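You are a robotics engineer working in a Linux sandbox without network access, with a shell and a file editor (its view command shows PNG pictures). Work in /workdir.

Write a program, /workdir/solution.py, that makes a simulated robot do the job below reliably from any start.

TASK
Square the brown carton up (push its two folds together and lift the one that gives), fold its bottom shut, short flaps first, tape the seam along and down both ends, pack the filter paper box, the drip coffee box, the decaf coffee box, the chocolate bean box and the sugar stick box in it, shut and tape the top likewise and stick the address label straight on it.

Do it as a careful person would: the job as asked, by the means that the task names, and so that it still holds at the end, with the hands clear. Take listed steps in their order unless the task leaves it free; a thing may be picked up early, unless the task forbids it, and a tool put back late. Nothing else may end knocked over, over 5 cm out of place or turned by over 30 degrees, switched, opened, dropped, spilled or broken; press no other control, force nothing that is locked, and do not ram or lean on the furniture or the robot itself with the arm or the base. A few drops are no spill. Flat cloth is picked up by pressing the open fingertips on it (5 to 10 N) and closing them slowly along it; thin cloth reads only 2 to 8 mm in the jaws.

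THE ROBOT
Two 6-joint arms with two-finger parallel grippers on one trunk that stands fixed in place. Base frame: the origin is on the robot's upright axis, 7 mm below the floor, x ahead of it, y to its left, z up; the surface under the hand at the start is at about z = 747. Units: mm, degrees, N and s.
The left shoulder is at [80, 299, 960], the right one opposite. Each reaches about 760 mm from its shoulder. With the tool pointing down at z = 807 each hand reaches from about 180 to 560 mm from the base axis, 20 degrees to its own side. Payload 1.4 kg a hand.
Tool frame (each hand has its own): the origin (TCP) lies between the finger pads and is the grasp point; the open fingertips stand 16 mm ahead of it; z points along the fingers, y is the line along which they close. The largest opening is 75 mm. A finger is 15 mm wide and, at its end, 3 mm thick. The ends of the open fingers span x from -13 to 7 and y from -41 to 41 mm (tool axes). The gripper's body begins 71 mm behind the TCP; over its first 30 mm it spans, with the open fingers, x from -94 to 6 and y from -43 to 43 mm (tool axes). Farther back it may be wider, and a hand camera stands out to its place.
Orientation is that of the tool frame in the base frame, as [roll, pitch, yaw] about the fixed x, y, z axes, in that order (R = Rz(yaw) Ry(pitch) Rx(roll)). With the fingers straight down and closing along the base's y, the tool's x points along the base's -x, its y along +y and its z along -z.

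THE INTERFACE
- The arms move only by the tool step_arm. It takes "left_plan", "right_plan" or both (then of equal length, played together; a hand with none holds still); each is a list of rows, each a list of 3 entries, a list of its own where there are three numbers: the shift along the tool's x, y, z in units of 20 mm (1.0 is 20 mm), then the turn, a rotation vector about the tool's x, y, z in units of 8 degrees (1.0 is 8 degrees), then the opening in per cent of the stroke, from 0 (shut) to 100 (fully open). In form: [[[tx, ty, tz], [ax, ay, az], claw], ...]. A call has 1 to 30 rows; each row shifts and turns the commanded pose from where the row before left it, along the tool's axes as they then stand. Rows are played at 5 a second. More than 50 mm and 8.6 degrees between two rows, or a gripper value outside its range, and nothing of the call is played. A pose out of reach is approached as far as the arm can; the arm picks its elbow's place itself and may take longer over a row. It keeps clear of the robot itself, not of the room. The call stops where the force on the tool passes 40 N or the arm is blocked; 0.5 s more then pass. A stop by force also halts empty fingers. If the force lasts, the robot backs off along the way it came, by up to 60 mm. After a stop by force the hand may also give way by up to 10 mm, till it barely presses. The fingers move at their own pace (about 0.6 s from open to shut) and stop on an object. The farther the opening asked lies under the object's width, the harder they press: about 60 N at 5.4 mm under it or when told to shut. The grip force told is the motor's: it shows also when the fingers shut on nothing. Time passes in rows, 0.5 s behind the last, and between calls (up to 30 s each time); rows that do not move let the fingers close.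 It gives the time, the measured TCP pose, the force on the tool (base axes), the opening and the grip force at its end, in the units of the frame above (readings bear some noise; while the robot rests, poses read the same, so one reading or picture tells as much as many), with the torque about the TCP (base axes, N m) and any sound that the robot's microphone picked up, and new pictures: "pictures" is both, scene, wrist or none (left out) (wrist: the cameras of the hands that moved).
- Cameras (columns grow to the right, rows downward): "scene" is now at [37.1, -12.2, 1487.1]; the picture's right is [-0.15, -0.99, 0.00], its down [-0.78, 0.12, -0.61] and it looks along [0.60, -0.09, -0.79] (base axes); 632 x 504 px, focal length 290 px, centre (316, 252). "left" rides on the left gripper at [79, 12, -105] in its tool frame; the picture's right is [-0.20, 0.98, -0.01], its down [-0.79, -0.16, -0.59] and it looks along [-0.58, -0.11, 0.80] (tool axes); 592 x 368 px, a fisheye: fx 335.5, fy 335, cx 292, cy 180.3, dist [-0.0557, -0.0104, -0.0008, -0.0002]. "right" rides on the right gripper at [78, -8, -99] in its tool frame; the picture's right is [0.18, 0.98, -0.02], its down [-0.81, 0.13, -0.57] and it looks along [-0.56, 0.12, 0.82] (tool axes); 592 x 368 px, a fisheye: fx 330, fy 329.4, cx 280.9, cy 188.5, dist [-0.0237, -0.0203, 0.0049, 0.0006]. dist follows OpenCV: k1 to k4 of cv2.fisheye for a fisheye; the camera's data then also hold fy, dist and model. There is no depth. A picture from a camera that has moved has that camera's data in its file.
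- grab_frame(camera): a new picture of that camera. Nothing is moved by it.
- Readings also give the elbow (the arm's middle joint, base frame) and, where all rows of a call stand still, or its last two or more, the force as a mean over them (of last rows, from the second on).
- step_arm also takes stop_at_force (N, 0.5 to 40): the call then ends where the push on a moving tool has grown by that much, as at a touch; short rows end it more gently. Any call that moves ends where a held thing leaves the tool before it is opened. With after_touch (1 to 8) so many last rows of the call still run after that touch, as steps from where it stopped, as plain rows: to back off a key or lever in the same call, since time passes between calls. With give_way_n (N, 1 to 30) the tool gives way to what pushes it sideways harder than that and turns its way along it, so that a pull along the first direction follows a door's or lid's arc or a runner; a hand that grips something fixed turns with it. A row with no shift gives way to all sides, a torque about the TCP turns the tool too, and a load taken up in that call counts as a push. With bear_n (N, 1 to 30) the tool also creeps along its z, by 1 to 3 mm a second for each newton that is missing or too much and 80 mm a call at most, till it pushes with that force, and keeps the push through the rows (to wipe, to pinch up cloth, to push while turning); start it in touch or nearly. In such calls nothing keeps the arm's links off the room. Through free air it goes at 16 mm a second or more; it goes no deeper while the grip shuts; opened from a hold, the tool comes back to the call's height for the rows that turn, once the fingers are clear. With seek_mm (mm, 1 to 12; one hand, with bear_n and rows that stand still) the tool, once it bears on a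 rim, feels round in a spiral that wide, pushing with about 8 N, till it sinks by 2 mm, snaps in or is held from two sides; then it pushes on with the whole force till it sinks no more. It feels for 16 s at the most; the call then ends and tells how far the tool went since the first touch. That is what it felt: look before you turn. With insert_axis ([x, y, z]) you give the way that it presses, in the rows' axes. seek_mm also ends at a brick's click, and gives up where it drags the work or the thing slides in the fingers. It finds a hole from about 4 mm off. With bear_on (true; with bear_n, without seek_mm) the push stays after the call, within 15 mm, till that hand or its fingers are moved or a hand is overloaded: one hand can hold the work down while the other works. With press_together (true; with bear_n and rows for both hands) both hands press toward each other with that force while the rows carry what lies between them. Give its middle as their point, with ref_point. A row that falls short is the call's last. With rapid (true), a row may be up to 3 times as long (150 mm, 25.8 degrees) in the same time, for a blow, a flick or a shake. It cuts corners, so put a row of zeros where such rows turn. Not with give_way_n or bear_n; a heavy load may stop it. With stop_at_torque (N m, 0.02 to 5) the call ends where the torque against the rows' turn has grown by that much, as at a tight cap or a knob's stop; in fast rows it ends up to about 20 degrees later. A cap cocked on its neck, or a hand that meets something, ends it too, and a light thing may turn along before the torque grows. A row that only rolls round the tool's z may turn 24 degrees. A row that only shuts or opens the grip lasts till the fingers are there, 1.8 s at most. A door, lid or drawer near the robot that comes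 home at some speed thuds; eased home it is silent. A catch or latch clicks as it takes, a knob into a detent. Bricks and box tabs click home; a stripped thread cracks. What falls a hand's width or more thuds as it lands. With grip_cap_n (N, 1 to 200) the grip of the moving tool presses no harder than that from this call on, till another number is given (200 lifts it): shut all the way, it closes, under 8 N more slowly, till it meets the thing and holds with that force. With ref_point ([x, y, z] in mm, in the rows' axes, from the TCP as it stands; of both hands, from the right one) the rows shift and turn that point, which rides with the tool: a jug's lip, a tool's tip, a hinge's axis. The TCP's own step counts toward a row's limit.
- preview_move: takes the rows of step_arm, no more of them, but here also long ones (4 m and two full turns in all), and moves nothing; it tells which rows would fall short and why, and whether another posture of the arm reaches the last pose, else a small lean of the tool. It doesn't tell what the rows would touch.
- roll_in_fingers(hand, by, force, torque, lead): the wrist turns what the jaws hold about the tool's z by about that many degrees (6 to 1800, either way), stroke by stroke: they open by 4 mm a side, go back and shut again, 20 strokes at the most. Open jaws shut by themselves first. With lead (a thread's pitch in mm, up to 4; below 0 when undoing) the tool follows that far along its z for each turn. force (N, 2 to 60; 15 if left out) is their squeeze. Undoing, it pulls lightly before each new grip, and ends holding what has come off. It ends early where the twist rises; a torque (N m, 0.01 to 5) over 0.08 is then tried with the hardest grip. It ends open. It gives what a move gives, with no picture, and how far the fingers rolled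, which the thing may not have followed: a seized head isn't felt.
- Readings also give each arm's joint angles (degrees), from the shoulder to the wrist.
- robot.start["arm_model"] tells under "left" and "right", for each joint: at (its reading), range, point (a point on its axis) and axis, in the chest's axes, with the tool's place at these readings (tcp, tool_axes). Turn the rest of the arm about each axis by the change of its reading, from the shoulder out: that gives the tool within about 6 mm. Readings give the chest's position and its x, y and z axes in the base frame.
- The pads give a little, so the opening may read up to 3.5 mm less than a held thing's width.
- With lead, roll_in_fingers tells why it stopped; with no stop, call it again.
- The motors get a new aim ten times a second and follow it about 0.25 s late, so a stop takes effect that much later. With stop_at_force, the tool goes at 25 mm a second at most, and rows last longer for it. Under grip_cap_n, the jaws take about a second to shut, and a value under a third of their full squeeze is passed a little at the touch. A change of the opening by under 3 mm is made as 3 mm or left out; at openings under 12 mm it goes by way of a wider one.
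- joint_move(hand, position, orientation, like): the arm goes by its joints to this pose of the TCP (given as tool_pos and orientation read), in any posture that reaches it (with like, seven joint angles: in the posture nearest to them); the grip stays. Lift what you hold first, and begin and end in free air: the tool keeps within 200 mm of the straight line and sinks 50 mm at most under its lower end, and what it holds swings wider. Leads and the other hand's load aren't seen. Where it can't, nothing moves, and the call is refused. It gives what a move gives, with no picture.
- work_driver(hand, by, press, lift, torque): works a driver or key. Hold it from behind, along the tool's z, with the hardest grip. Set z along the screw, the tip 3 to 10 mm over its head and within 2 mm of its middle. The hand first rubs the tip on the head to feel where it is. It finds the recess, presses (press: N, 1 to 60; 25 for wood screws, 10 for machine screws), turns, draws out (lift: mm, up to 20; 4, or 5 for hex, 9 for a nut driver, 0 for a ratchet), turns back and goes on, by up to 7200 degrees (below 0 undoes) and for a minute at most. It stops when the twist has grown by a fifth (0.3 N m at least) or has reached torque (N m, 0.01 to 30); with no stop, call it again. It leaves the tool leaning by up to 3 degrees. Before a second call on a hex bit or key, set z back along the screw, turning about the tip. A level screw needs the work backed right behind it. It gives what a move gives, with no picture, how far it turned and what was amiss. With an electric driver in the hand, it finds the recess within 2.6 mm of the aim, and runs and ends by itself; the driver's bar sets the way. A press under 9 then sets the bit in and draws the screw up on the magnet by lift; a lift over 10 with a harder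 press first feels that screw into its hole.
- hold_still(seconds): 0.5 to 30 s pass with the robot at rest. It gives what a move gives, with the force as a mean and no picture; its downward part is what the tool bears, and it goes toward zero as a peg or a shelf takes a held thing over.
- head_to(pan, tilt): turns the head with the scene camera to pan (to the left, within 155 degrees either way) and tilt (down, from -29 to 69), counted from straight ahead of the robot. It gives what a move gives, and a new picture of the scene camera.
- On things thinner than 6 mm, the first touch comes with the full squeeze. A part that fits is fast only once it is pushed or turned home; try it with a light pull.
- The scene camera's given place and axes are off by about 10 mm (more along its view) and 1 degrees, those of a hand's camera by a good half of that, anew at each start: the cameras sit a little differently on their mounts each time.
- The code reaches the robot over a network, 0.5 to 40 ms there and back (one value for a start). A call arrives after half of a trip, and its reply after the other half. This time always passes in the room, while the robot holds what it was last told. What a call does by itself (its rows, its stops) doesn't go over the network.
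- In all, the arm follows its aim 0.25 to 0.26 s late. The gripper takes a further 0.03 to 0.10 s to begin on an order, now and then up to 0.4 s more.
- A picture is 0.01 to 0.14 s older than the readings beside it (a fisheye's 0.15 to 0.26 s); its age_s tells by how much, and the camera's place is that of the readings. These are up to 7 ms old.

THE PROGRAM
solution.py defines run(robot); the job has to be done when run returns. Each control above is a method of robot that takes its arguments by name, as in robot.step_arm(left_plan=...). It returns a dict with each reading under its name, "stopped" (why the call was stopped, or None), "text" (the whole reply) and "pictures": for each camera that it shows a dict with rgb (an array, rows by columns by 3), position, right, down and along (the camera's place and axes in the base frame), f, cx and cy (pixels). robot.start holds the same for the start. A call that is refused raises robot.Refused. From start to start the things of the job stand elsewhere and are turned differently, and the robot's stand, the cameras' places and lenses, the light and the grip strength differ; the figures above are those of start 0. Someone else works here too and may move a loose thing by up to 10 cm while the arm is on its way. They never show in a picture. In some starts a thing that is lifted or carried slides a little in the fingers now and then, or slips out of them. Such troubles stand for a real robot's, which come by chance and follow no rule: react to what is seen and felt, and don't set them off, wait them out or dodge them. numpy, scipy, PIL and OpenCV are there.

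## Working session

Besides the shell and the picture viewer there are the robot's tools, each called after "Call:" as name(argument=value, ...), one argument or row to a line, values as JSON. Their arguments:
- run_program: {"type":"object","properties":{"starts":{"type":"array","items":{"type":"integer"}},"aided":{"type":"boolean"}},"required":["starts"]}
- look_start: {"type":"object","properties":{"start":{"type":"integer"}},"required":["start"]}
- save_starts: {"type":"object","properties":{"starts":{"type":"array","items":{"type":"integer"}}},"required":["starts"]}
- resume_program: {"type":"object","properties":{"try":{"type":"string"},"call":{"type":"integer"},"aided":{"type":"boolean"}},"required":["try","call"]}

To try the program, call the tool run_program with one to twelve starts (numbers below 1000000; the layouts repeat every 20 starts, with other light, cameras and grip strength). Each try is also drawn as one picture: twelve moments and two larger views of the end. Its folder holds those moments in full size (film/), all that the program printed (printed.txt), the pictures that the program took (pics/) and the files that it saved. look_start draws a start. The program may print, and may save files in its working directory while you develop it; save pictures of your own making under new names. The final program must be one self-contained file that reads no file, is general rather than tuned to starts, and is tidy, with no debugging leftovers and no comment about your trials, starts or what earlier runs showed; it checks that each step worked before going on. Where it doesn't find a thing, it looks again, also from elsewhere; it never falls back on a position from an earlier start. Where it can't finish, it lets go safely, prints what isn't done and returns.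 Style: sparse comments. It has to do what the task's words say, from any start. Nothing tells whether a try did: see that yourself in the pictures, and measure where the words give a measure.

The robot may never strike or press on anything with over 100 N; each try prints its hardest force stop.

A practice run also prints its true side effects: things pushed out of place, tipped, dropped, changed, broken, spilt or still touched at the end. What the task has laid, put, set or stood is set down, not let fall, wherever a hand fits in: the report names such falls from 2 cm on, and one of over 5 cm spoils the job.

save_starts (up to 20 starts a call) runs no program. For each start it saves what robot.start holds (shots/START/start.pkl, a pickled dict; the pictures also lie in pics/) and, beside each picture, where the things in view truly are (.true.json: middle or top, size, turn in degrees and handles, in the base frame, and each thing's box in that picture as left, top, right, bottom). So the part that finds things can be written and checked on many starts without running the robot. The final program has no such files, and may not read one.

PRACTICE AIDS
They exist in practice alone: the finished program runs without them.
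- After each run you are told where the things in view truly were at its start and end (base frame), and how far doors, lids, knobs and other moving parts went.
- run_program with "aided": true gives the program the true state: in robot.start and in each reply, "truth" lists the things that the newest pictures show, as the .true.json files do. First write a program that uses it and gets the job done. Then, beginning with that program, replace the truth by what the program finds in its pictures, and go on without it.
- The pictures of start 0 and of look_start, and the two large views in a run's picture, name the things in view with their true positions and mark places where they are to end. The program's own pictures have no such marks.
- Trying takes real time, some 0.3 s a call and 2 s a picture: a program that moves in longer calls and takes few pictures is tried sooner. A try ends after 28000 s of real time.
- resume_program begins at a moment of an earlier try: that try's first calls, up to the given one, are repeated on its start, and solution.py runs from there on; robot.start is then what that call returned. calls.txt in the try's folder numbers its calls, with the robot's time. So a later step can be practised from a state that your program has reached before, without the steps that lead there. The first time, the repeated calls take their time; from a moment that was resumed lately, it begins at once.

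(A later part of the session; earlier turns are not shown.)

View /workdir/v/a.png

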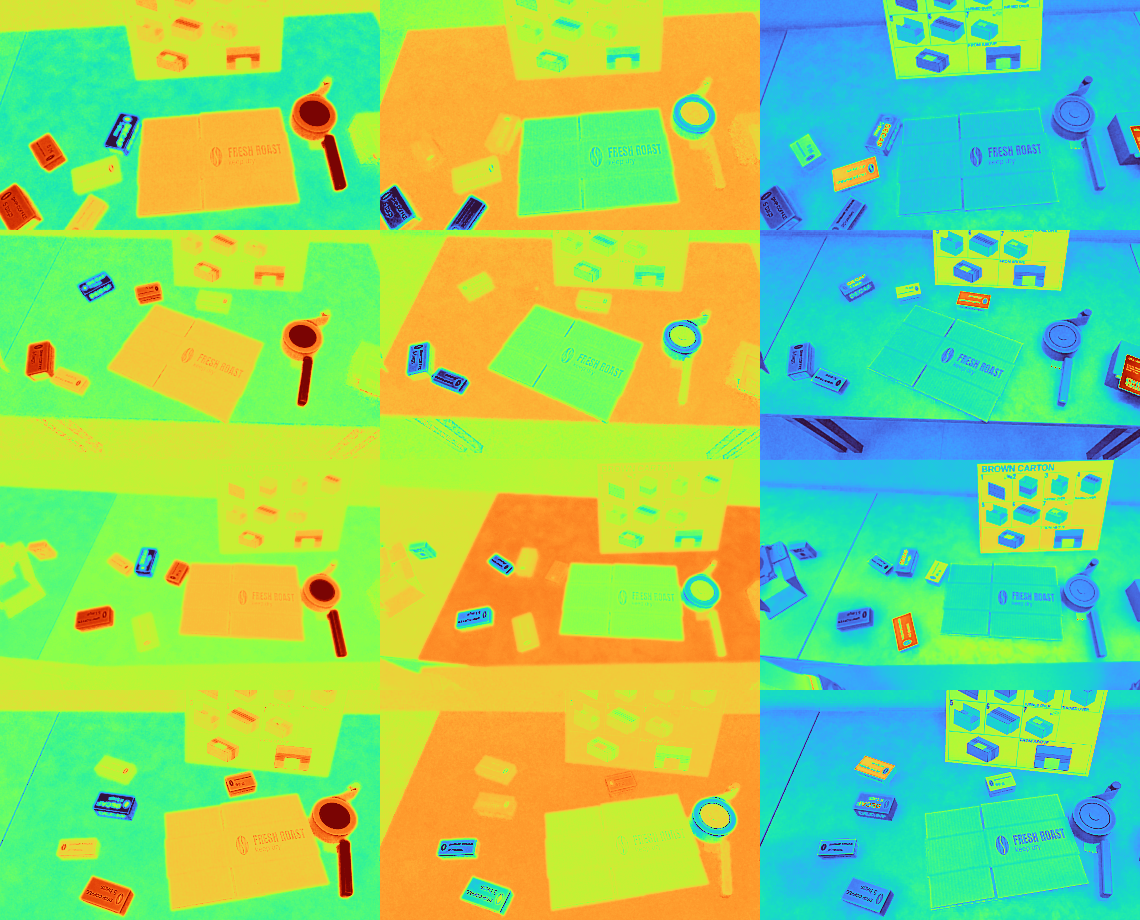

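```bash
cd /workdir && wc -l src/*.py && cat src/see.py
```

```text
  220 src/boxes.py
  195 src/calib.py
   51 src/cam.py
  155 src/fold.py
  143 src/kin.py
  173 src/move.py
  195 src/plan.py
  220 src/rig.py
  208 src/see.py
  180 src/tape.py
   91 src/things.py
 1831 total


# Hue, saturation and lightness ranges, in log chromaticity about the camera's white.
COLOURS = {"table": (95, 160, 0.14, 9, 0), "carton": (-82, -30, 0.12, 0.58, 0), "red": (-30, 3, 0.5, 9, 0),
           "roll": (-75, -30, 0.45, 9, 0), "label": (-180, 180, 0, 0.17, 1.45), "sheet": (-180, 180, 0, 0.2, 1.1),
           "filter paper box": (-180, 180, 0, 0.16, 0.45), "drip coffee box": (-72, -40, 0.55, 9, 0),
           "decaf coffee box": (163, 200, 0.33, 9, 0), "chocolate bean box": (4, 60, 0.2, 0.8, 0),
           "sugar stick box": (-105, -72, 0.45, 9, 0)}


def chroma(view):
    smooth = cv2.GaussianBlur(view.rgb.astype(np.float32), (0, 0), 0.7)
    logs = np.log(smooth + 8)
    return logs[..., 0] - logs[..., 1] + 1j * (logs[..., 2] - logs[..., 1]), smooth.mean(2)


def white_balance(views):
    """A camera's tint on white things, and the lightness of the table."""
    tint, light = (np.array(a) for a in zip(*map(chroma, views)))
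    pale = (np.abs(tint - (0.06 - 0.12j)) < 0.22) & (light < 225)
    pale &= light > np.percentile(light[pale], 96)
    white = np.median(tint[pale].real) + 1j * np.median(tint[pale].imag)
    return white, np.median(light[((tint - white) * np.exp(-2.3j)).real > 0.2])


def coloured(view, name):
    if not hasattr(view, "tones"):
        tint, light = chroma(view)
        view.tones = np.angle(tint - view.white[0], deg=True), np.abs(tint - view.white[0]), light / view.white[1]
    (hue, strength, light), (first, last, weakest, strongest, darkest) = view.tones, COLOURS[name]
    return ((hue - first) % 360 <= last - first) & (strength >= weakest) & (strength < strongest) & (light > darkest)


def blobs(mask, least):
    """The mask's patches, largest first, each as its outline."""
    outlines = cv2.findContours(mask.astype(np.uint8), cv2.RETR_EXTERNAL, cv2.CHAIN_APPROX_NONE)[0]
    return [c[:, 0] for c in sorted(outlines, key=cv2.contourArea, reverse=True) if cv2.contourArea(c) >= least]


def filled(view, outlines):
    return cv2.drawContours(np.zeros(view.rgb.shape[:2], np.uint8), list(outlines), -1, 1, -1) > 0


def hidden(cell, view, point=None, skip=()):
    """The pixels that the robot covers, and known things that are nearer than the point."""
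    eye = view.T[:3, 3]
    mask = view.cover([TRUNK[0].corners()] * (view.camera == "scene"), 2).astype(np.uint8)
    for hand, (q, width) in view.hands.items():
        balls = arm_balls(hand, q, hand_balls(width), whole=True)
        for *centre, radius in balls[:32] if hand == view.camera else balls:
            if (centre - eye) @ view.T[:3, 2] > radius:
                at = view.project(centre + (radius + 5) * np.vstack([view.T[:3, :3].T, np.zeros(3)]))
                cv2.circle(mask, tuple(at[3].astype(int).tolist()), int(np.linalg.norm(at - at[3], axis=1).max() * 1.1) + 1, 1, -1)
    if point is not None:
        nearer = [b for b in cell.solids("table", "trunk", *skip).blocks if b.T[2, 3] + b.size.max() / 2 > point[2]
                  and np.linalg.norm(b.T[:3, 3] - eye) < np.linalg.norm(point - eye) and (b.T[:3, 3] - eye) @ view.T[:3, 2] > 30]
        mask |= view.cover([b.balls(60)[:, :3] for b in nearer])
    return mask > 0


def match(view, weights, shape, start, span, samples=60):
    """The parameters at which the convex parts shape(v) cover the most weight, and the mean weight covered."""
    start, span = np.array(start, float), np.array(span, float)
    seen = view.project(np.vstack([p for step in np.vstack([np.diag(span), -np.diag(span) / 2, -np.diag(span)]) for p in shape(start + step)]))
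    low, high = (np.clip(p, 0, weights.shape[::-1]).astype(int) for p in (seen.min(0) - 8, seen.max(0) + 8))
    if (high - low).min() < 4:
        return start, -1.0
    zoom = 360 / (high - low).max()
    field = cv2.GaussianBlur(weights[low[1]:high[1], low[0]:high[0]].astype(np.float32), (0, 0), max(0.9, 2 / zoom))
    field = cv2.resize(field, None, fx=zoom, fy=zoom)

    def drawn(v):
        canvas, parts = np.zeros(field.shape, np.uint8), shape(v)
        points = 8 * ((view.project(np.vstack(parts)) - low + 0.5) * zoom - 0.5)
        for part in np.split(np.clip(points, -1e5, 1e5).astype(np.int32), np.cumsum([len(p) for p in parts])[:-1]):
            cv2.fillConvexPoly(canvas, cv2.convexHull(part), 1, shift=3)
        return canvas

    def score(v):
        canvas = drawn(v)
        return (cv2.mean(field, canvas)[0] - 0.002 * np.sum(((v - start) / span) ** 2)) * cv2.countNonZero(canvas)

    v = search(score, start - span, start + span, samples=samples, seeds=[start])[1]
    for step in (3.0, -1.5):
        simplex = v + step * np.vstack([np.zeros(len(v)), np.eye(len(v))])
        v = minimize(lambda u: -score(u), v, method="Nelder-Mead", options={"initial_simplex": simplex, "xatol": 0.1, "fatol": 9}).x
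    return v, cv2.mean(field, drawn(v))[0]


def weighed(mask, covered):
    return np.where(mask, 1.0, np.where(covered, 0.0, -1.0))


def on_table(cell, view, outline, height=0.0):
    return view.on_plane(outline, (0, 0, cell.table + height))


def footprint(points):
    """Middle, turn of the longer side, and sides of the smallest rectangle round the points."""
    (x, y), (a, b), turn = cv2.minAreaRect(points[:, :2].astype(np.float32))
    return vec(x, y, wrap(turn + 90 * (b > a), 180)), max(a, b), min(a, b)


def patches(cell, view, mask, height, sizes):
    """The mask's patches over the table whose longer side lies within the sizes, with their footprints."""
    for outline in blobs(mask, 12):
        if view.rays(outline)[:, 2].max() < -0.1:
            middle, length, _ = footprint(on_table(cell, view, outline, height))
            if sizes[0] < length < sizes[1] and cell.inland(middle) > -60:
                yield outline, middle


def find_table(cell, view, points):
    over = points[(np.abs(points[:, :2] - (430, 50)) < (280, 380)).all(1) & (np.abs(points[:, 2] - 755) < 50), 2]
    cell.table = max(over, key=lambda z: np.sum(np.abs(over - z) < 2)) - 10
    top = opened(coloured(view, "table") & ~hidden(cell, view), 3) > 0
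    top &= view.tones[1] > 0.6 * np.median(view.tones[1][top])
    outlines = blobs(opened(top, 3), 1500)
    if not outlines:
        raise Trouble("the table is not in sight")
    cell.edges = ConvexHull(on_table(cell, view, outlines[0])[:, :2]).equations
    for outline in blobs(opened(filled(view, blobs(coloured(view, "sheet"), 1500)), 25), 1500):
        lower = outline[outline[:, 1] > outline[:, 1].max() - 70]
        hull = cv2.approxPolyDP(cv2.convexHull(on_table(cell, view, lower)[:, :2].astype(np.float32)), 20, True)[:, 0]
        sides = [(a, b) for a, b in zip(hull, np.roll(hull, 1, 0)) if abs(a[1] - b[1]) > 200 and cell.inland((a + b) / 2) > 0]
        if sides:
            a, b = min(sides, key=lambda ends: ends[0][0] + ends[1][0])
            turn = wrap(math.degrees(math.atan2(*(a - b)[::-1])) - 90, 180)
            v = match(view, weighed(filled(view, blobs(coloured(view, "sheet"), 1500)), False),
                      lambda v: [sheet_block(spot(cell, *v)).corners()], (*(a + b) / 2, turn), (40, 60, 12))[0]
            cell.blocks["sheet"] = [sheet_block(spot(cell, *v))]


def find_flat(cell, view):
    mask = opened(coloured(view, "carton"), 3)
    for outline, middle in patches(cell, view, opened(mask & (cell.inland(ground(cell, view)) > 0), 9), 8, (250, 520)):
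        v, quality = match(view, carton_weights(cell, view, vec(*middle[:2], cell.table)),
                           lambda v: [flat_block(spot(cell, *v)).corners()],
                           (*(middle[:2] + 75 * rz(wrap(middle[2] - 90, 180))[:2, 1]), wrap(middle[2] - 90, 180)), (40, 50, 20))
        note('flat', v, round(quality, 2))
        if quality > 0.8:
            return spot(cell, *v)


def ground(cell, view):
    rays = view.rays(np.dstack(np.indices(view.rgb.shape[:2])[::-1]))
    return view.T[:3, 3] + rays * ((cell.table - view.T[2, 3]) / np.minimum(rays[..., 2:], -0.01))


def carton_weights(cell, view, middle):
    """Brown counts for less where the room beyond the table, or the tape roll, may be brown too."""
    weights = weighed(opened(coloured(view, "carton"), 2), hidden(cell, view, middle, ["carton"]))
    doubtful = (cell.inland(ground(cell, view)) < 0) | view.cover([b.corners() for b in cell.blocks.get("gun", [])])
    return np.where(doubtful & (weights > 0), 0.3, weights)


def find_gun_in(cell, view):
    mask = coloured(view, "red")
    found = [middle[:2] for _, middle in patches(cell, view, opened(mask, 2), 48, (60, 190))]
    for hub, handle in itertools.permutations(found, 2):
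        if 100 < np.linalg.norm(hub - handle) < 155:
            turn = math.degrees(math.atan2(*(hub - handle)[::-1])) - 14
            v, quality = match(view, weighed(mask, hidden(cell, view)), lambda v: gun_parts(raised(spot(cell, *v), 29))[:2],
                               (*(hub - rz(turn)[:2, :2] @ (31, 12)), turn), (15, 15, 10), 10)
            note('gun', v, round(quality, 2))
            if quality > 0.65:
                return raised(spot(cell, *v), 29)


def find_label_in(cell, view):
    mask = opened(coloured(view, "label"), 2)
    for outline, middle in patches(cell, view, mask, FEEDER[2], (70, 135)):
        face = filled(view, [cv2.convexHull(outline)])
        around = (cv2.dilate(face.astype(np.uint8), np.ones((11, 11), np.uint8)) > 0) & ~face
        if np.mean(view.tones[2][around] < 0.75) > 0.3 and np.mean(coloured(view, "table")[around]) < 0.75:
            v, quality = match(view, weighed(face, hidden(cell, view)), lambda v: [Block(raised(spot(cell, *v), FEEDER[2]), LABEL).corners()],
                               middle, (15, 15, 20), 10)
            note('label', v, round(quality, 2))
            if quality > 0.75:
                return raised(spot(cell, *v), FEEDER[2])


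def find_box_in(cell, view, name):
    others = [b.corners() for n in ("gun", "feeder", "sheet") for b in cell.blocks.get(n, [])]
    others += [b.corners() for n in BOXES if n != name and name == "filter paper box" for b in cell.blocks.get(n, [])]
    mask = opened(coloured(view, name) & ~view.cover(others, 1) & ~hidden(cell, view), 2 + (name == "filter paper box"))
    mask = cv2.morphologyEx(mask, cv2.MORPH_CLOSE, np.ones((3, 3), np.uint8))
    fits = []
    for outline, middle in patches(cell, view, mask, 20, (35, 190)):
        patch = filled(view, [cv2.convexHull(outline)])
        if np.percentile(view.tones[2][patch], 85) < (1.3 if name == "filter paper box" else 0.5):
            continue
        weights = weighed(patch, hidden(cell, view, vec(*middle[:2], cell.table), [name]))
        for order in ((0, 1, 2), (0, 2, 1), (1, 2, 0)):
            size = BOXES[name][list(order)]
            v, _ = match(view, weights, lambda v: [lying(cell, v, size).corners()], middle, (25, 25, 90), 40)
            drawn = view.cover([lying(cell, v, size).corners()])
            overlap = np.sum(drawn & patch) / (np.sum(patch | drawn & (weights < 0)) + 0.3 * np.sum(drawn & (weights == 0)))
            fits.append((overlap - 0.05 * (order[2] != 2), lying(cell, v, size)))
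            if overlap > 0.86:
                break
    quality, block = max(fits, key=lambda fit: fit[0], default=(0, None))
    note(name[:5], round(quality, 2), len(fits))
    return block if quality > 0.68 else None


def lying(cell, v, size):
    return Block(raised(spot(cell, *v), size[2] / 2), size)
```

```bash
cd /workdir && cat src/things.py && cat tsee.py && cat dev.py
```

```text
LONG, WIDE, HIGH, FLAP, BOARD = 227.0, 157.0, 101.0, 76.0, 3.5


class Carton:
    """The squared carton. place: on the table under its middle, y along it; turns: quarter rolls about y;
    flaps: how far the short and long ones are folded, at the bottom and at the top."""

    def __init__(self, place, turns=0, flaps=None, shear=0.0):
        self.place, self.turns, self.shear = place, turns, shear
        self.flaps = np.array([[90 * (turns > 1)] * 2, [0, 0]] if flaps is None else flaps, float)

    def at(self, place, turns=0):
        return Carton(place, self.turns + turns, self.flaps, self.shear)

    @property
    def ends(self):
        """How far it reaches along its own axis, at the bottom and at the top."""
        return vec(-1, 1) * (HIGH / 2 + np.maximum(FLAP * np.cos(np.radians(self.flaps.min(1))), BOARD))

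    @property
    def body(self):
        height = (WIDE / 2, HIGH / 2 + FLAP, WIDE / 2, HIGH / 2 + 2)[self.turns]
        return self.place @ pose((0, 0, height), ry(90 * self.turns + 90))

    @property
    def rim(self):
        return pose(self.body[:3, 3] + (0, 0, HIGH / 2 + 1), self.place[:3, :3])

    @property
    def block(self):
        low, high = self.ends
        return Block(self.body @ pose((0, 0, (low + high) / 2)), (WIDE + 2, LONG + 6, high - low))

    def hinge(self, bearing):
        """The frame of the flap's hinge that lies this way from the middle: x outward, z up."""
        reach, drop = ((WIDE - BOARD) / 2, 0) if bearing % 180 == 0 else ((LONG - BOARD) / 2, 4)
        return self.rim @ pose(rz(bearing) @ vec(reach, 0, -drop), rz(bearing))

    def shaft(self):
        """All that lies outside the open carton's walls and upright flaps."""
        return [Block(self.hinge(a) @ pose((150 - BOARD / 2, 0, FLAP - 100)), (300, 800, 200)) for a in (0, 90, 180, 270)]

    def parts(self):
        corners = Block(np.eye(4), (WIDE, LONG, HIGH)).corners()
        parts = [corners]
        for end, angles in zip((-1, 1), np.radians(self.flaps)):
            for axis, angle in zip((1, 0), angles):
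                for s in (-1, 1):
                    edge = corners[(corners[:, 2] * end > 0) & (corners[:, axis] * s > 0)]
                    parts.append(np.vstack([edge, edge + FLAP * (end * math.cos(angle) * UP - s * math.sin(angle) * np.eye(3)[axis])]))
        skewed = self.body.copy()
        skewed[:3, 0] = skewed[:3, :3] @ rz(self.shear)[:, 0]
        return [apply(skewed, p) for p in parts]


ROLLER, ROLLER_RADIUS = vec(140, -47, 0), 12.0
GUN_WEIGHT, GUN_MIDDLE = 4.6, vec(18, -3, -5)
GUN_BALLS = np.array([[x, -18, 0, 18] for x in range(-140, -20, 25)]
                     + [[31 + 35 * math.cos(a), 12 + 35 * math.sin(a), 0, 32] for a in np.arange(0, 6.28, 0.8)]
                     + [[110, -30, 0, 28], [140, -47, 15, 14], [140, -47, -15, 14]], float)


def gun_blocks(G):
    parts = ((-90, -18, -5), (135, 24, 40)), ((31, 8, 0), (112, 112, 58)), ((115, -35, 0), (80, 50, 58))
    return [Block(G @ pose(middle), size) for middle, size in parts]


BOXES = {"filter paper box": vec(100, 55, 28), "drip coffee box": vec(95, 52, 40), "decaf coffee box": vec(95, 52, 40),
         "chocolate bean box": vec(75, 48, 34), "sugar stick box": vec(85, 40, 30)}
LABEL, FEEDER = vec(100, 76, 0), vec(118, 120, 75)
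RING = np.array([[math.cos(a), math.sin(a), 0] for a in np.linspace(0, 2 * math.pi, 24, endpoint=False)])


def gun_parts(G):
    """The red handle, the red face of the hub, and the roll."""
    roll = np.vstack([55 * RING + (31, 12, z) for z in (-25, 25)])
    return [Block(G @ pose((-90, -18, -5)), (131, 22, 34)).corners(), apply(G, 38 * RING + (31, 12, 27)), apply(G, roll)]


def flat_block(flat):
    return Block(flat @ pose((0, -75, 5)), (253, 372, 10))


def sheet_block(foot):
    return Block(foot @ pose((0, 0, 0), ry(28)) @ pose((2, 0, 148)), (4, 420, 297))


def feeder_blocks(label):
    return [Block(label @ pose((33, 0, -FEEDER[2] / 2)), FEEDER), Block(label, LABEL + (0, 0, 4))]
exec(open('/workdir/dev.py').read())
Q=[];note=lambda *a:Q.append(a[2] if a[0] in('flat','gun','label') else a[1])
def draw(v,parts,k=3):
    im=cv2.resize(v.rgb,None,fx=k,fy=k,interpolation=cv2.INTER_CUBIC)
    for p in parts: cv2.polylines(im,[cv2.convexHull((((v.project(p)+.5)*k-.5)*8).astype(np.int32))],True,(0,255,0),1,cv2.LINE_AA,3)
    return im
ims=[]
for s in map(int,sys.argv[1:]):
    d=use_cal(s);V=load_views(f'cal/{s}_fitted.pkl');t=layout(s);t0=time.time();Q.clear()
    c=Cell(FakeRobot(s));v=V[-1];v.white=white_balance(V[-3:])
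    find_table(c,v,d['points'])
    G=find_gun_in(c,v);c.blocks['gun']=gun_blocks(G)
    L=find_label_in(c,v)
    if L is not None: c.blocks['feeder']=feeder_blocks(L)
    F=find_flat(c,v);c.blocks['carton']=[flat_block(F)]
    pairs=[(F,t.flat),(G,t.gun_home),(L,pose(t.K['address label']['centre'],rz(t.K['address label']['yaw']+90)))]
    for n in list(BOXES)[::-1]:
        b=find_box_in(c,v,n)
        if b: c.blocks[n]=[b]
        pairs.append((b and b.T,t.blocks[n][0].T))
    ok=[(a,b) for a,b in pairs if a is not None]
    r=least_squares(lambda x:np.ravel([(apply(pose((*x[:2],0),rz(x[2])),a[:3,3])-b[:3,3])[:2] for a,b in ok]),np.zeros(3),loss='soft_l1')
    print(s,'z%.0f'%(c.table-t.table),r.x.round().astype(int),' '.join('--' if a is None else '%.0f,%.0f,%.0f'%(*(apply(pose((*r.x[:2],0),rz(r.x[2])),a[:3,3])-b[:3,3])[:2],wrap(heading(a)+r.x[2]-heading(b),180))+'!'*int(abs(a[2,3]-c.table-b[2,3]+t.table)>2) for a,b in pairs).replace('-0','0'),'|',*[int(100*q) for q in Q],'|',round(time.time()-t0))
    ims.append(draw(v,[b.corners() for n,g in c.blocks.items() if n not in('trunk','gun') for b in g]+gun_parts(G))[300:1230,210:1750])
if len(ims)<3: tile(ims,1)
import sys,pickle,json,glob,os
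for f in open('/workdir/src/ORDER').read().split():
    exec(open(f'/workdir/src/{f}.py').read())
from PIL import Image
np.set_printoptions(precision=2,suppress=True,linewidth=200)
def load(png):
    d=json.load(open(png[:-4]+'.json'));d['rgb']=np.array(Image.open(png).convert('RGB'));return View(d)
def tile(ims,cols,out='/workdir/v/a.png'):
    h=max(i.shape[0] for i in ims);w=max(i.shape[1] for i in ims)
    cols=min(cols,len(ims))
    W=np.zeros((h*((len(ims)+cols-1)//cols),w*cols,3),np.uint8)
    for k,i in enumerate(ims):
        if i.ndim==2:i=np.dstack([i]*3)
        W[(k//cols)*h:(k//cols)*h+i.shape[0],(k%cols)*w:(k%cols)*w+i.shape[1]]=i
    Image.fromarray(W).save(out)

def note(*a): print(*a)
class FakeRobot:
    def __init__(s,n): s.start=pickle.load(open(f'/workdir/shots/{n}/start.pkl','rb'))
def load_views(f):
    out=[]
    for d in pickle.load(open(f,'rb')):
        v=View.__new__(View);v.__dict__.update(d);out.append(v)
    return out
def true_things(s):
    return {t['name']:t for c in ('scene','left','right') for t in json.load(open(f'/workdir/shots/{s}/pics/000_{c}.true.json'))['things']}

def ortho(v,F,xr,yr,z,s=3,grid=20):
    X,Y=np.meshgrid(np.arange(xr[0],xr[1],1/s),np.arange(yr[1],yr[0],-1/s))
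    P=apply(F,np.dstack([X,Y,np.full_like(X,z)]))
    uv=v.project(P).astype(np.float32)
    im=cv2.remap(v.rgb,uv[...,0],uv[...,1],cv2.INTER_CUBIC)
    im=(255*(im/255.)**0.7).astype(np.uint8)
    if grid:
        for x in range(-(-xr[0]//grid)*grid,xr[1],grid):
            cv2.putText(im,str(x),(int((x-xr[0])*s)-10,10),0,0.35,(255,255,0))
            for y in range(-(-yr[0]//grid)*grid,yr[1],grid):
                cv2.circle(im,(int((x-xr[0])*s),int((yr[1]-y)*s)),1,(0,255,0),-1)
                cv2.putText(im,str(y),(0,int((yr[1]-y)*s)+4),0,0.35,(255,255,0))
    return im
def use_cal(s):
    d=pickle.load(open(f'/workdir/cal/{s}.pkl','rb'))
    for h in HANDS: ZERO[h],_,FOOTING[h]=d[h]
    return d
def layout(s,boxes=True):
    K=json.load(open(f'/workdir/cal/{s}_truth.json'))
    if isinstance(K,list): K={t['name']:t for t in K}
    K={**true_things(s),**K}
    tp=lambda n:pose(K[n]['centre'],rz(K[n]['yaw']))
    c=Cell.__new__(Cell);c.table=min(t['foot_top_z'][0] for n,t in K.items() if n.endswith('box'))
    c.blocks={'trunk':TRUNK,'table':[Block(pose((600,0,c.table-50)),(1400,3000,100))]}
    for n,t in K.items():
        if n.endswith('box') and boxes: c.blocks[n]=[Block(tp(n),t['size'])]
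    c.gun_home=tp('red tape gun');c.blocks['gun']=gun_blocks(c.gun_home)
    c.blocks['feeder']=[Block(tp('address label')@pose((0,20,-37)),(120,145,75))]
    k=K['brown carton inside'];c.flat=pose((*k['top'][:2],c.table),rz(k['yaw']+90))@pose((44.5,0,0))
    if boxes: c.blocks['carton']=[Block(c.flat@pose((0,-75,6)),(253,372,12))]
    c.K=K;return c
def from_ck(name):
    os.environ['DRY']='1';d=os.getcwd();os.chdir('/tmp/dry_start0');exec(open('/workdir/exp/common.py').read().replace("LOG=open('log.txt','w')","LOG=sys.stdout"),globals());os.chdir(d)
    class F(FakeRobot):
        r={}
        def put(s,*a):pass
    return resumed(F(0),name)[0]
def why(c,h,T,balls,skip=()):
    q,m=solve_arm(h,T);B=arm_balls(h,q,balls);W=arm_balls(h,q,balls,True)
    g={n:Solids(bl).gaps(B) for n,bl in c.blocks.items() if n not in skip}
    n=min(g,key=lambda n:g[n].min());i=g[n].argmin()
    print(q.round(),round(m),n,round(g[n].min()),i,(B[i]-(0,0,c.table,0)).round(),T[:3,2].round(2),'self',round(Solids([],W[-6:]).room(W[:len(balls)])))
```

```bash
cd /workdir && cat src/kin.py src/cam.py src/rig.py
```

```text
import copy
import itertools
import math
import time

import cv2
import numpy as np
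from scipy.linalg import block_diag
from scipy.optimize import least_squares, minimize
from scipy.spatial import ConvexHull
from scipy.spatial.distance import cdist
from scipy.spatial.transform import Rotation

HANDS = ("left", "right")
UP = np.array([0.0, 0.0, 1.0])


def vec(*a):
    return np.array(a, float)


def unit(v):
    v = np.asarray(v, float)
    return v / np.linalg.norm(v)


def rot(axis, deg):
    return Rotation.from_rotvec(unit(axis) * math.radians(deg)).as_matrix()


def rotv(v):
    return Rotation.from_rotvec(np.radians(v)).as_matrix()


def logr(R):
    return np.degrees(Rotation.from_matrix(R).as_rotvec())


def pose(p, R=None):
    T = np.eye(4)
    T[:3, 3] = p
    if R is not None:
        T[:3, :3] = R
    return T


def inv(T):
    return pose(-T[:3, :3].T @ T[:3, 3], T[:3, :3].T)


def apply(T, p):
    return np.asarray(p, float) @ T[:3, :3].T + T[:3, 3]


def axes(z, x=None, y=None):
    z = unit(z)
    if x is not None:
        y = unit(np.cross(z, x))
    else:
        y = unit(y - z * np.dot(y, z))
    return np.column_stack([np.cross(y, z), y, z])


def blend(A, B, s):
    return pose(A[:3, 3] + s * (B[:3, 3] - A[:3, 3]), A[:3, :3] @ rotv(s * logr(A[:3, :3].T @ B[:3, :3])))


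def wrap(a, period=360.0):
    return (a + period / 2) % period - period / 2


UPPER, FORE, FORE_BEND, WRIST, REACH, OFFSET = 264.0, 252.2, 13.76, 74.0, 166.3, 44.0
LIMITS = np.array([[-148, 173], [-88, 118], [2, 175], [-88, 88], [2, 178], [-118, 118]], float)
# Filled in by the calibration: how each arm's foot and joints lie off their readings.
FOOTING = {hand: np.eye(4) for hand in HANDS}
ZERO = {hand: np.zeros(6) for hand in HANDS}


def side(hand):
    return 1.0 if hand == "left" else -1.0


def rx(deg):
    c, s = math.cos(math.radians(deg)), math.sin(math.radians(deg))
    return np.array([[1, 0, 0], [0, c, -s], [0, s, c]])


def ry(deg):
    c, s = math.cos(math.radians(deg)), math.sin(math.radians(deg))
    return np.array([[c, 0, s], [0, 1, 0], [-s, 0, c]])


def rz(deg):
    c, s = math.cos(math.radians(deg)), math.sin(math.radians(deg))
    return np.array([[c, -s, 0], [s, c, 0], [0, 0, 1]])


def foot(hand):
    return vec(60, 300 * side(hand), 960)


def chain(hand, q):
    """Shoulder, elbow, wrist, knuckle and tool pose at these joint angles."""
    s = side(hand)
    R = FOOTING[hand][:3, :3] @ rz(-s * q[0])
    shoulder = apply(FOOTING[hand], foot(hand)) + 20 * R[:, 0]
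    elbow = shoulder + UPPER * (R @ ry(q[1]))[:, 2]
    wrist = elbow + FORE * (R @ ry(q[1] + q[2] - FORE_BEND))[:, 2]
    R = R @ ry(q[1] + q[2] + q[3])
    knuckle = wrist + WRIST * R[:, 2]
    R = R @ rx(-s * (q[4] - 90)) @ rz(-s * q[5])
    return shoulder, elbow, wrist, knuckle, pose(knuckle + R @ vec(OFFSET, 0, REACH), R)


def solve_arm(hand, T):
    s, F = side(hand), FOOTING[hand]
    R = F[:3, :3].T @ T[:3, :3]
    k = (T[:3, 3] - F[:3, 3]) @ F[:3, :3] - R @ vec(OFFSET, 0, REACH) - foot(hand)
    turn = math.atan2(k[1], k[0])
    c, n = math.cos(turn), math.sin(turn)
    L = np.array([[c, n, 0], [-n, c, 0], [0, 0, 1]]) @ R
    swing = -math.asin(max(-1.0, min(1.0, L[1, 2])))
    pitch = math.atan2(L[0, 2], L[2, 2]) % (2 * math.pi)
    roll = math.atan2(L[1, 0], L[1, 1])
    r = math.hypot(k[0], k[1]) - 20 - WRIST * math.sin(pitch)
    h = k[2] - WRIST * math.cos(pitch)
    d = math.hypot(r, h)
    cos_bend = (d * d - UPPER ** 2 - FORE ** 2) / (2 * UPPER * FORE)
    bend = math.acos(max(-1.0, min(1.0, cos_bend)))
    lean = math.atan2(r, h) - math.atan2(FORE * math.sin(bend), UPPER + FORE * math.cos(bend))
    q = np.degrees([-s * turn, lean, bend, pitch - lean - bend, -s * swing, -s * roll])
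    q += (0, 0, FORE_BEND, -FORE_BEND, 90, 0)
    read = q - ZERO[hand]
    return q, min((read - LIMITS[:, 0]).min(), (LIMITS[:, 1] - read).min(), (UPPER + FORE - 4 - d) / 2)


def jacobian(hand, q):
    s = side(hand)
    shoulder, elbow, wrist, knuckle, T = chain(hand, q)
    R = rz(-s * q[0]) @ ry(q[1] + q[2] + q[3])
    spin = np.array([-s * UP, R[:, 1], R[:, 1], R[:, 1], -s * R[:, 0], -s * T[:3, 2]])
    points = np.array([shoulder, shoulder, elbow, wrist, knuckle, knuckle])
    return np.vstack([np.cross(spin, T[:3, 3] - points).T / 1000, spin.T])


class View:
    def __init__(self, pic):
        self.rgb = np.ascontiguousarray(pic["rgb"])
        M = np.column_stack([pic["right"], pic["down"], pic["along"]]).astype(float)
        u, _, vt = np.linalg.svd(M)
        self.T = pose(pic["position"], u @ vt)
        self.f = vec(pic["f"], pic.get("fy", pic["f"]))
        self.c = vec(pic["cx"], pic["cy"]) - 0.5
        self.k = np.array(pic["dist"], float) if "dist" in pic else None

    def bent(self, t):
        k, s = self.k, t * t
        return t * (1 + s * (k[0] + s * (k[1] + s * (k[2] + s * k[3]))))

    def project(self, P):
        Q = apply(inv(self.T), P)
        if self.k is None:
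            return Q[..., :2] / np.maximum(Q[..., 2:], 1e-3) * self.f + self.c
        r = np.maximum(np.linalg.norm(Q[..., :2], axis=-1, keepdims=True), 1e-9)
        return Q[..., :2] / r * self.bent(np.minimum(np.arctan2(r, Q[..., 2:]), 1.35)) * self.f + self.c

    def rays(self, px):
        u = (np.asarray(px, float) - self.c) / self.f
        r = np.maximum(np.linalg.norm(u, axis=-1, keepdims=True), 1e-9)
        if self.k is None:
            t = np.arctan(r)
        else:
            table = np.linspace(0, 1.35, 400)
            t = np.interp(r, np.maximum.accumulate(self.bent(table)), table)
        return np.concatenate([u / r * np.sin(t), np.cos(t)], -1) @ self.T[:3, :3].T

    def on_plane(self, px, point, normal=UP):
        d, o = self.rays(px), self.T[:3, 3]
        return o + d * (np.dot(np.asarray(point, float) - o, normal) / (d @ normal))[..., None]

    def sample(self, P, image=None):
        uv = self.project(P).astype(np.float32)
        return cv2.remap(self.rgb if image is None else image, uv[..., 0], uv[..., 1], cv2.INTER_LINEAR)

    def cover(self, parts, grow=0):
        """The pixels that these convex parts cover."""
        mask = np.zeros(self.rgb.shape[:2], np.uint8)
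        for part in parts:
            cv2.fillConvexPoly(mask, cv2.convexHull(np.clip(8 * self.project(part), -1e5, 1e5).astype(np.int32)), 1, shift=3)
        return cv2.dilate(mask, np.ones((2 * grow + 1,) * 2, np.uint8)) > 0


def opened(mask, size):
    return cv2.morphologyEx(mask.astype(np.uint8), cv2.MORPH_OPEN, np.ones((size, size), np.uint8))


class Trouble(Exception):
    pass


def reading(reply, hand):
    R = Rotation.from_euler("xyz", reply[hand + "_orientation"], degrees=True).as_matrix()
    return FOOTING[hand] @ pose(reply[hand + "_tool_pos"], R)


def gap(A, B):
    return np.linalg.norm(B[:3, 3] - A[:3, 3]), np.linalg.norm(logr(A[:3, :3].T @ B[:3, :3]))


def nudge(a):
    return pose(a[:3], rotv(a[3:6]))


DOWN = axes((0, 0, -1), x=(-1, 0, 0))
STIFFNESS = np.radians([80.0, 80.0, 80.0, 10.0, 10.0, 10.0])
FRICTION = vec(0.33, 0.85, 0.6, 0.55, 0.55, 0.6)
SAG = vec(0, 0.1, 0.02, 0.35, 0.4, 0.3)
BACKLASH = vec(0.17, 0.04, 0, 0.04, 0.07, 0.05)
STROKE = 75.0


def droop(hand, q):
    weight = vec(0, 0, -10)
    lever = chain(hand, q)[-1][:3, :3] @ vec(-0.035, 0, -0.1)
    return SAG * (jacobian(hand, q).T @ np.r_[weight, np.cross(lever, weight)])


class Arm:
    """One arm: its calibration, and what it was last told."""

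    def __init__(self, hand, reply):
        self.hand = hand
        self.mount = inv(reading(reply, hand)) @ View(reply["pictures"][hand]).T
        self.sent = reading(reply, hand)
        self.q = solve_arm(hand, self.sent)[0]
        self.heading = np.zeros(6)
        self.trim = np.zeros(6)
        self.push = np.zeros(6)
        self.load = (0.0, np.zeros(3))
        self.width = min(STROKE, reply[hand + "_opening"])

    def true_pose(self, q):
        return chain(self.hand, q + ZERO[self.hand] + droop(self.hand, q) - BACKLASH * self.heading)[-1]

    @property
    def aim(self):
        return chain(self.hand, self.q + ZERO[self.hand] + droop(self.hand, self.q))[-1]

    def motor_angles(self, T):
        q, margin = solve_arm(self.hand, T)
        if margin < -0.5:
            raise Trouble("the %s hand cannot reach %s" % (self.hand, T[:3, 3].round()))
        return q - ZERO[self.hand] - droop(self.hand, q)

    def strain(self, q, T, push):
        lift = self.load[0] * UP
        return jacobian(self.hand, q).T @ (push + np.r_[lift, np.cross(T[:3, :3] @ self.load[1] / 1000, lift)]) / STIFFNESS

    def strained(self, goal):
        q = solve_arm(self.hand, goal.T)[0]
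        return q + self.strain(q, goal.T, goal.push)

    def rows(self, T, width, push):
        """Rows toward true pose T, led so as to beat the joints' friction and to push as asked."""
        q = self.motor_angles(T)
        self.heading = np.clip(self.heading + 5 * (q - self.q), -1, 1)
        self.trim *= np.exp(-np.abs(q - self.q) / 3)
        self.q, self.width, self.push = q, width, push
        lead = (FRICTION + BACKLASH) * self.heading + self.trim + self.strain(q, T, push)
        q = np.clip(q + lead, LIMITS[:, 0] + 0.3, LIMITS[:, 1] - 0.3)
        q[2] = max(q[2], FORE_BEND + 8)
        return chain(self.hand, q)[-1]


class Rig:
    def __init__(self, robot):
        self.robot = robot
        self.last = robot.start
        self.arms = {h: Arm(h, robot.start) for h in HANDS}
        self.head = np.eye(4)
        self.white = {}
        self.heard = []

    def call(self, name, **kw):
        reply = getattr(self.robot, name)(**kw)
        for line in reply["text"].splitlines():
            if line.startswith("heard: "):
                self.heard += line[7:].split(", ")
        if "left_tool_pos" in reply:
            self.last = reply
        return reply

    def joints(self, hand):
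        return solve_arm(hand, reading(self.last, hand))[0]

    def at(self, hand):
        return self.arms[hand].true_pose(self.joints(hand))

    def aim(self, hand):
        return self.arms[hand].aim

    def opening(self, hand):
        return self.last[hand + "_opening"]

    def play(self, paths, **kw):
        """paths: for each hand a list of (true pose, opening in mm, wrench), all of one length."""
        goals = {h: [(self.arms[h].rows(*step), step[1]) for step in path] for h, path in paths.items()}
        marks = {h: [(self.arms[h].sent, None)] for h in paths}
        for i in range(len(next(iter(paths.values())))):
            spans = [gap(marks[h][-1][0], goals[h][i][0]) for h in paths]
            n = max(1, math.ceil(max(max(d / 49, a / 8.4) for d, a in spans)))
            for h in paths:
                A, (B, width) = marks[h][-1][0], goals[h][i]
                marks[h] += [(blend(A, B, (k + 1) / n), width) for k in range(n)]
        total = len(next(iter(marks.values()))) - 1
        size = math.ceil(total / math.ceil(total / 30))
        for first in range(0, total, size):
            plans = {}
            for h in paths:
                part = marks[h][first:first + size + 1]
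                steps = [(inv(A) @ B, width) for (A, _), (B, width) in zip(part, part[1:])]
                plans[h + "_plan"] = [[(D[:3, 3] / 20).tolist(), (logr(D[:3, :3]) / 8).tolist(),
                                       float(np.clip(100 * width / STROKE, 0, 100))] for D, width in steps]
                self.arms[h].sent = part[-1][0]
            reply = self.call("step_arm", **plans, **kw)
            if reply["stopped"] or "out of reach" in reply["text"]:
                for h in paths:
                    self.resync(h)
                raise Trouble(reply["stopped"] or "an arm fell short of its goal")

    def resync(self, hand):
        arm = self.arms[hand]
        arm.sent, arm.q = reading(self.last, hand), self.joints(hand)
        arm.trim, arm.push = np.zeros(6), np.zeros(6)
        try:
            self.call("joint_move", hand=hand, position=list(self.last[hand + "_tool_pos"]),
                      orientation=list(self.last[hand + "_orientation"]), like=list(self.last[hand + "_joint angles"]))
        except self.robot.Refused as e:
            note("resync refused", e)

    def leg(self, hand, A, B, speed, joints):
        d, a = gap(A, B)
        n = max(1, math.ceil(max(5 * d / speed, a / min(7.5, max(2.5, speed / 12)))))
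        if not joints:
            return n, lambda s: blend(A, B, s)
        qa, qb = solve_arm(hand, A)[0], solve_arm(hand, B)[0]
        return math.ceil(1.1 * n), lambda s: chain(hand, qa + s * (qb - qa))[-1]

    def move(self, goals, speed=150, joints=False, dwell=0, **kw):
        """goals: for each hand a list of Goal; the hands pass their goals together."""
        goals = {h: [g if isinstance(g, Goal) else Goal(g) for g in (G if isinstance(G, list) else [G])]
                 for h, G in goals.items()}
        now = {h: (self.aim(h), self.arms[h].width, self.arms[h].push) for h in goals}
        paths = {h: [] for h in goals}
        for i in range(max(map(len, goals.values()))):
            stage = {h: G[min(i, len(G) - 1)] for h, G in goals.items()}
            pace = min([g.speed for g in stage.values() if g.speed] or [speed])
            for h, g in stage.items():
                self.arms[h].motor_angles(g.T)
            legs = {h: self.leg(h, now[h][0], g.T, pace, joints) for h, g in stage.items()}
            n = max([k for k, _ in legs.values()]
                    + [math.ceil(np.linalg.norm((g.push - now[h][2])[:3]) / 4) for h, g in stage.items()])
            for h, g in stage.items():
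                _, width, push = now[h]
                width = width if g.width is None else g.width
                paths[h] += [(legs[h][1](s), width, push + s * (g.push - push)) for s in np.arange(1, n + 1) / n]
                now[h] = (g.T, width, g.push)
        for h, path in paths.items():
            path += path[-1:] * dwell
            for T, _, _ in path:
                if solve_arm(h, T)[1] < -0.5:
                    raise Trouble("the %s hand cannot pass %s" % (h, T[:3, 3].round()))
        return self.play(paths, **kw)

    def go(self, hand, T, width=None, push=None, **kw):
        return self.move({hand: Goal(T, width, push)}, **kw)

    def grip(self, hand, width, **kw):
        arm = self.arms[hand]
        return self.play({hand: [(arm.aim, width, arm.push)] * (8 if kw else 4)}, **kw)

    def settle(self, *hands, within=1.2, tries=3):
        for _ in range(tries):
            off = [h for h in hands if gap(self.at(h), self.aim(h))[0] > within]
            if not off:
                break
            for h in off:
                arm = self.arms[h]
                error = arm.q + BACKLASH * arm.heading - self.joints(h)
                far = np.abs(error) > 0.1
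                flip = far & (np.sign(error) * arm.heading < 0.9)
                arm.trim = np.clip(np.where(flip, 0, arm.trim + 0.8 * error * far), -2, 2)
                arm.heading = np.where(far, np.sign(error), arm.heading)
            self.play({h: [(self.aim(h), self.arms[h].width, self.arms[h].push)] for h in off})

    def look(self, camera):
        view = View(self.call("grab_frame", camera=camera)["pictures"][camera])
        view.camera, view.white = camera, self.white.get(camera)
        if camera == "scene":
            view.given = view.T
            view.T = view.T @ self.head
        else:
            view.q, view.heading = self.joints(camera), self.arms[camera].heading.copy()
            view.T = self.at(camera) @ self.arms[camera].mount
        view.hands = {h: (solve_arm(h, self.at(h))[0], self.opening(h)) for h in HANDS}
        return view


class Goal:
    """A true tool pose, an opening, and a force (base axes) to exert at a point (tool axes)."""

    def __init__(self, T, width=None, push=None, speed=None, at=(0, 0, 14)):
        self.T, self.width, self.speed = T, width, speed
        self.push = np.zeros(6) if push is None else np.r_[push, np.cross(T[:3, :3] @ at / 1000, push)]
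```

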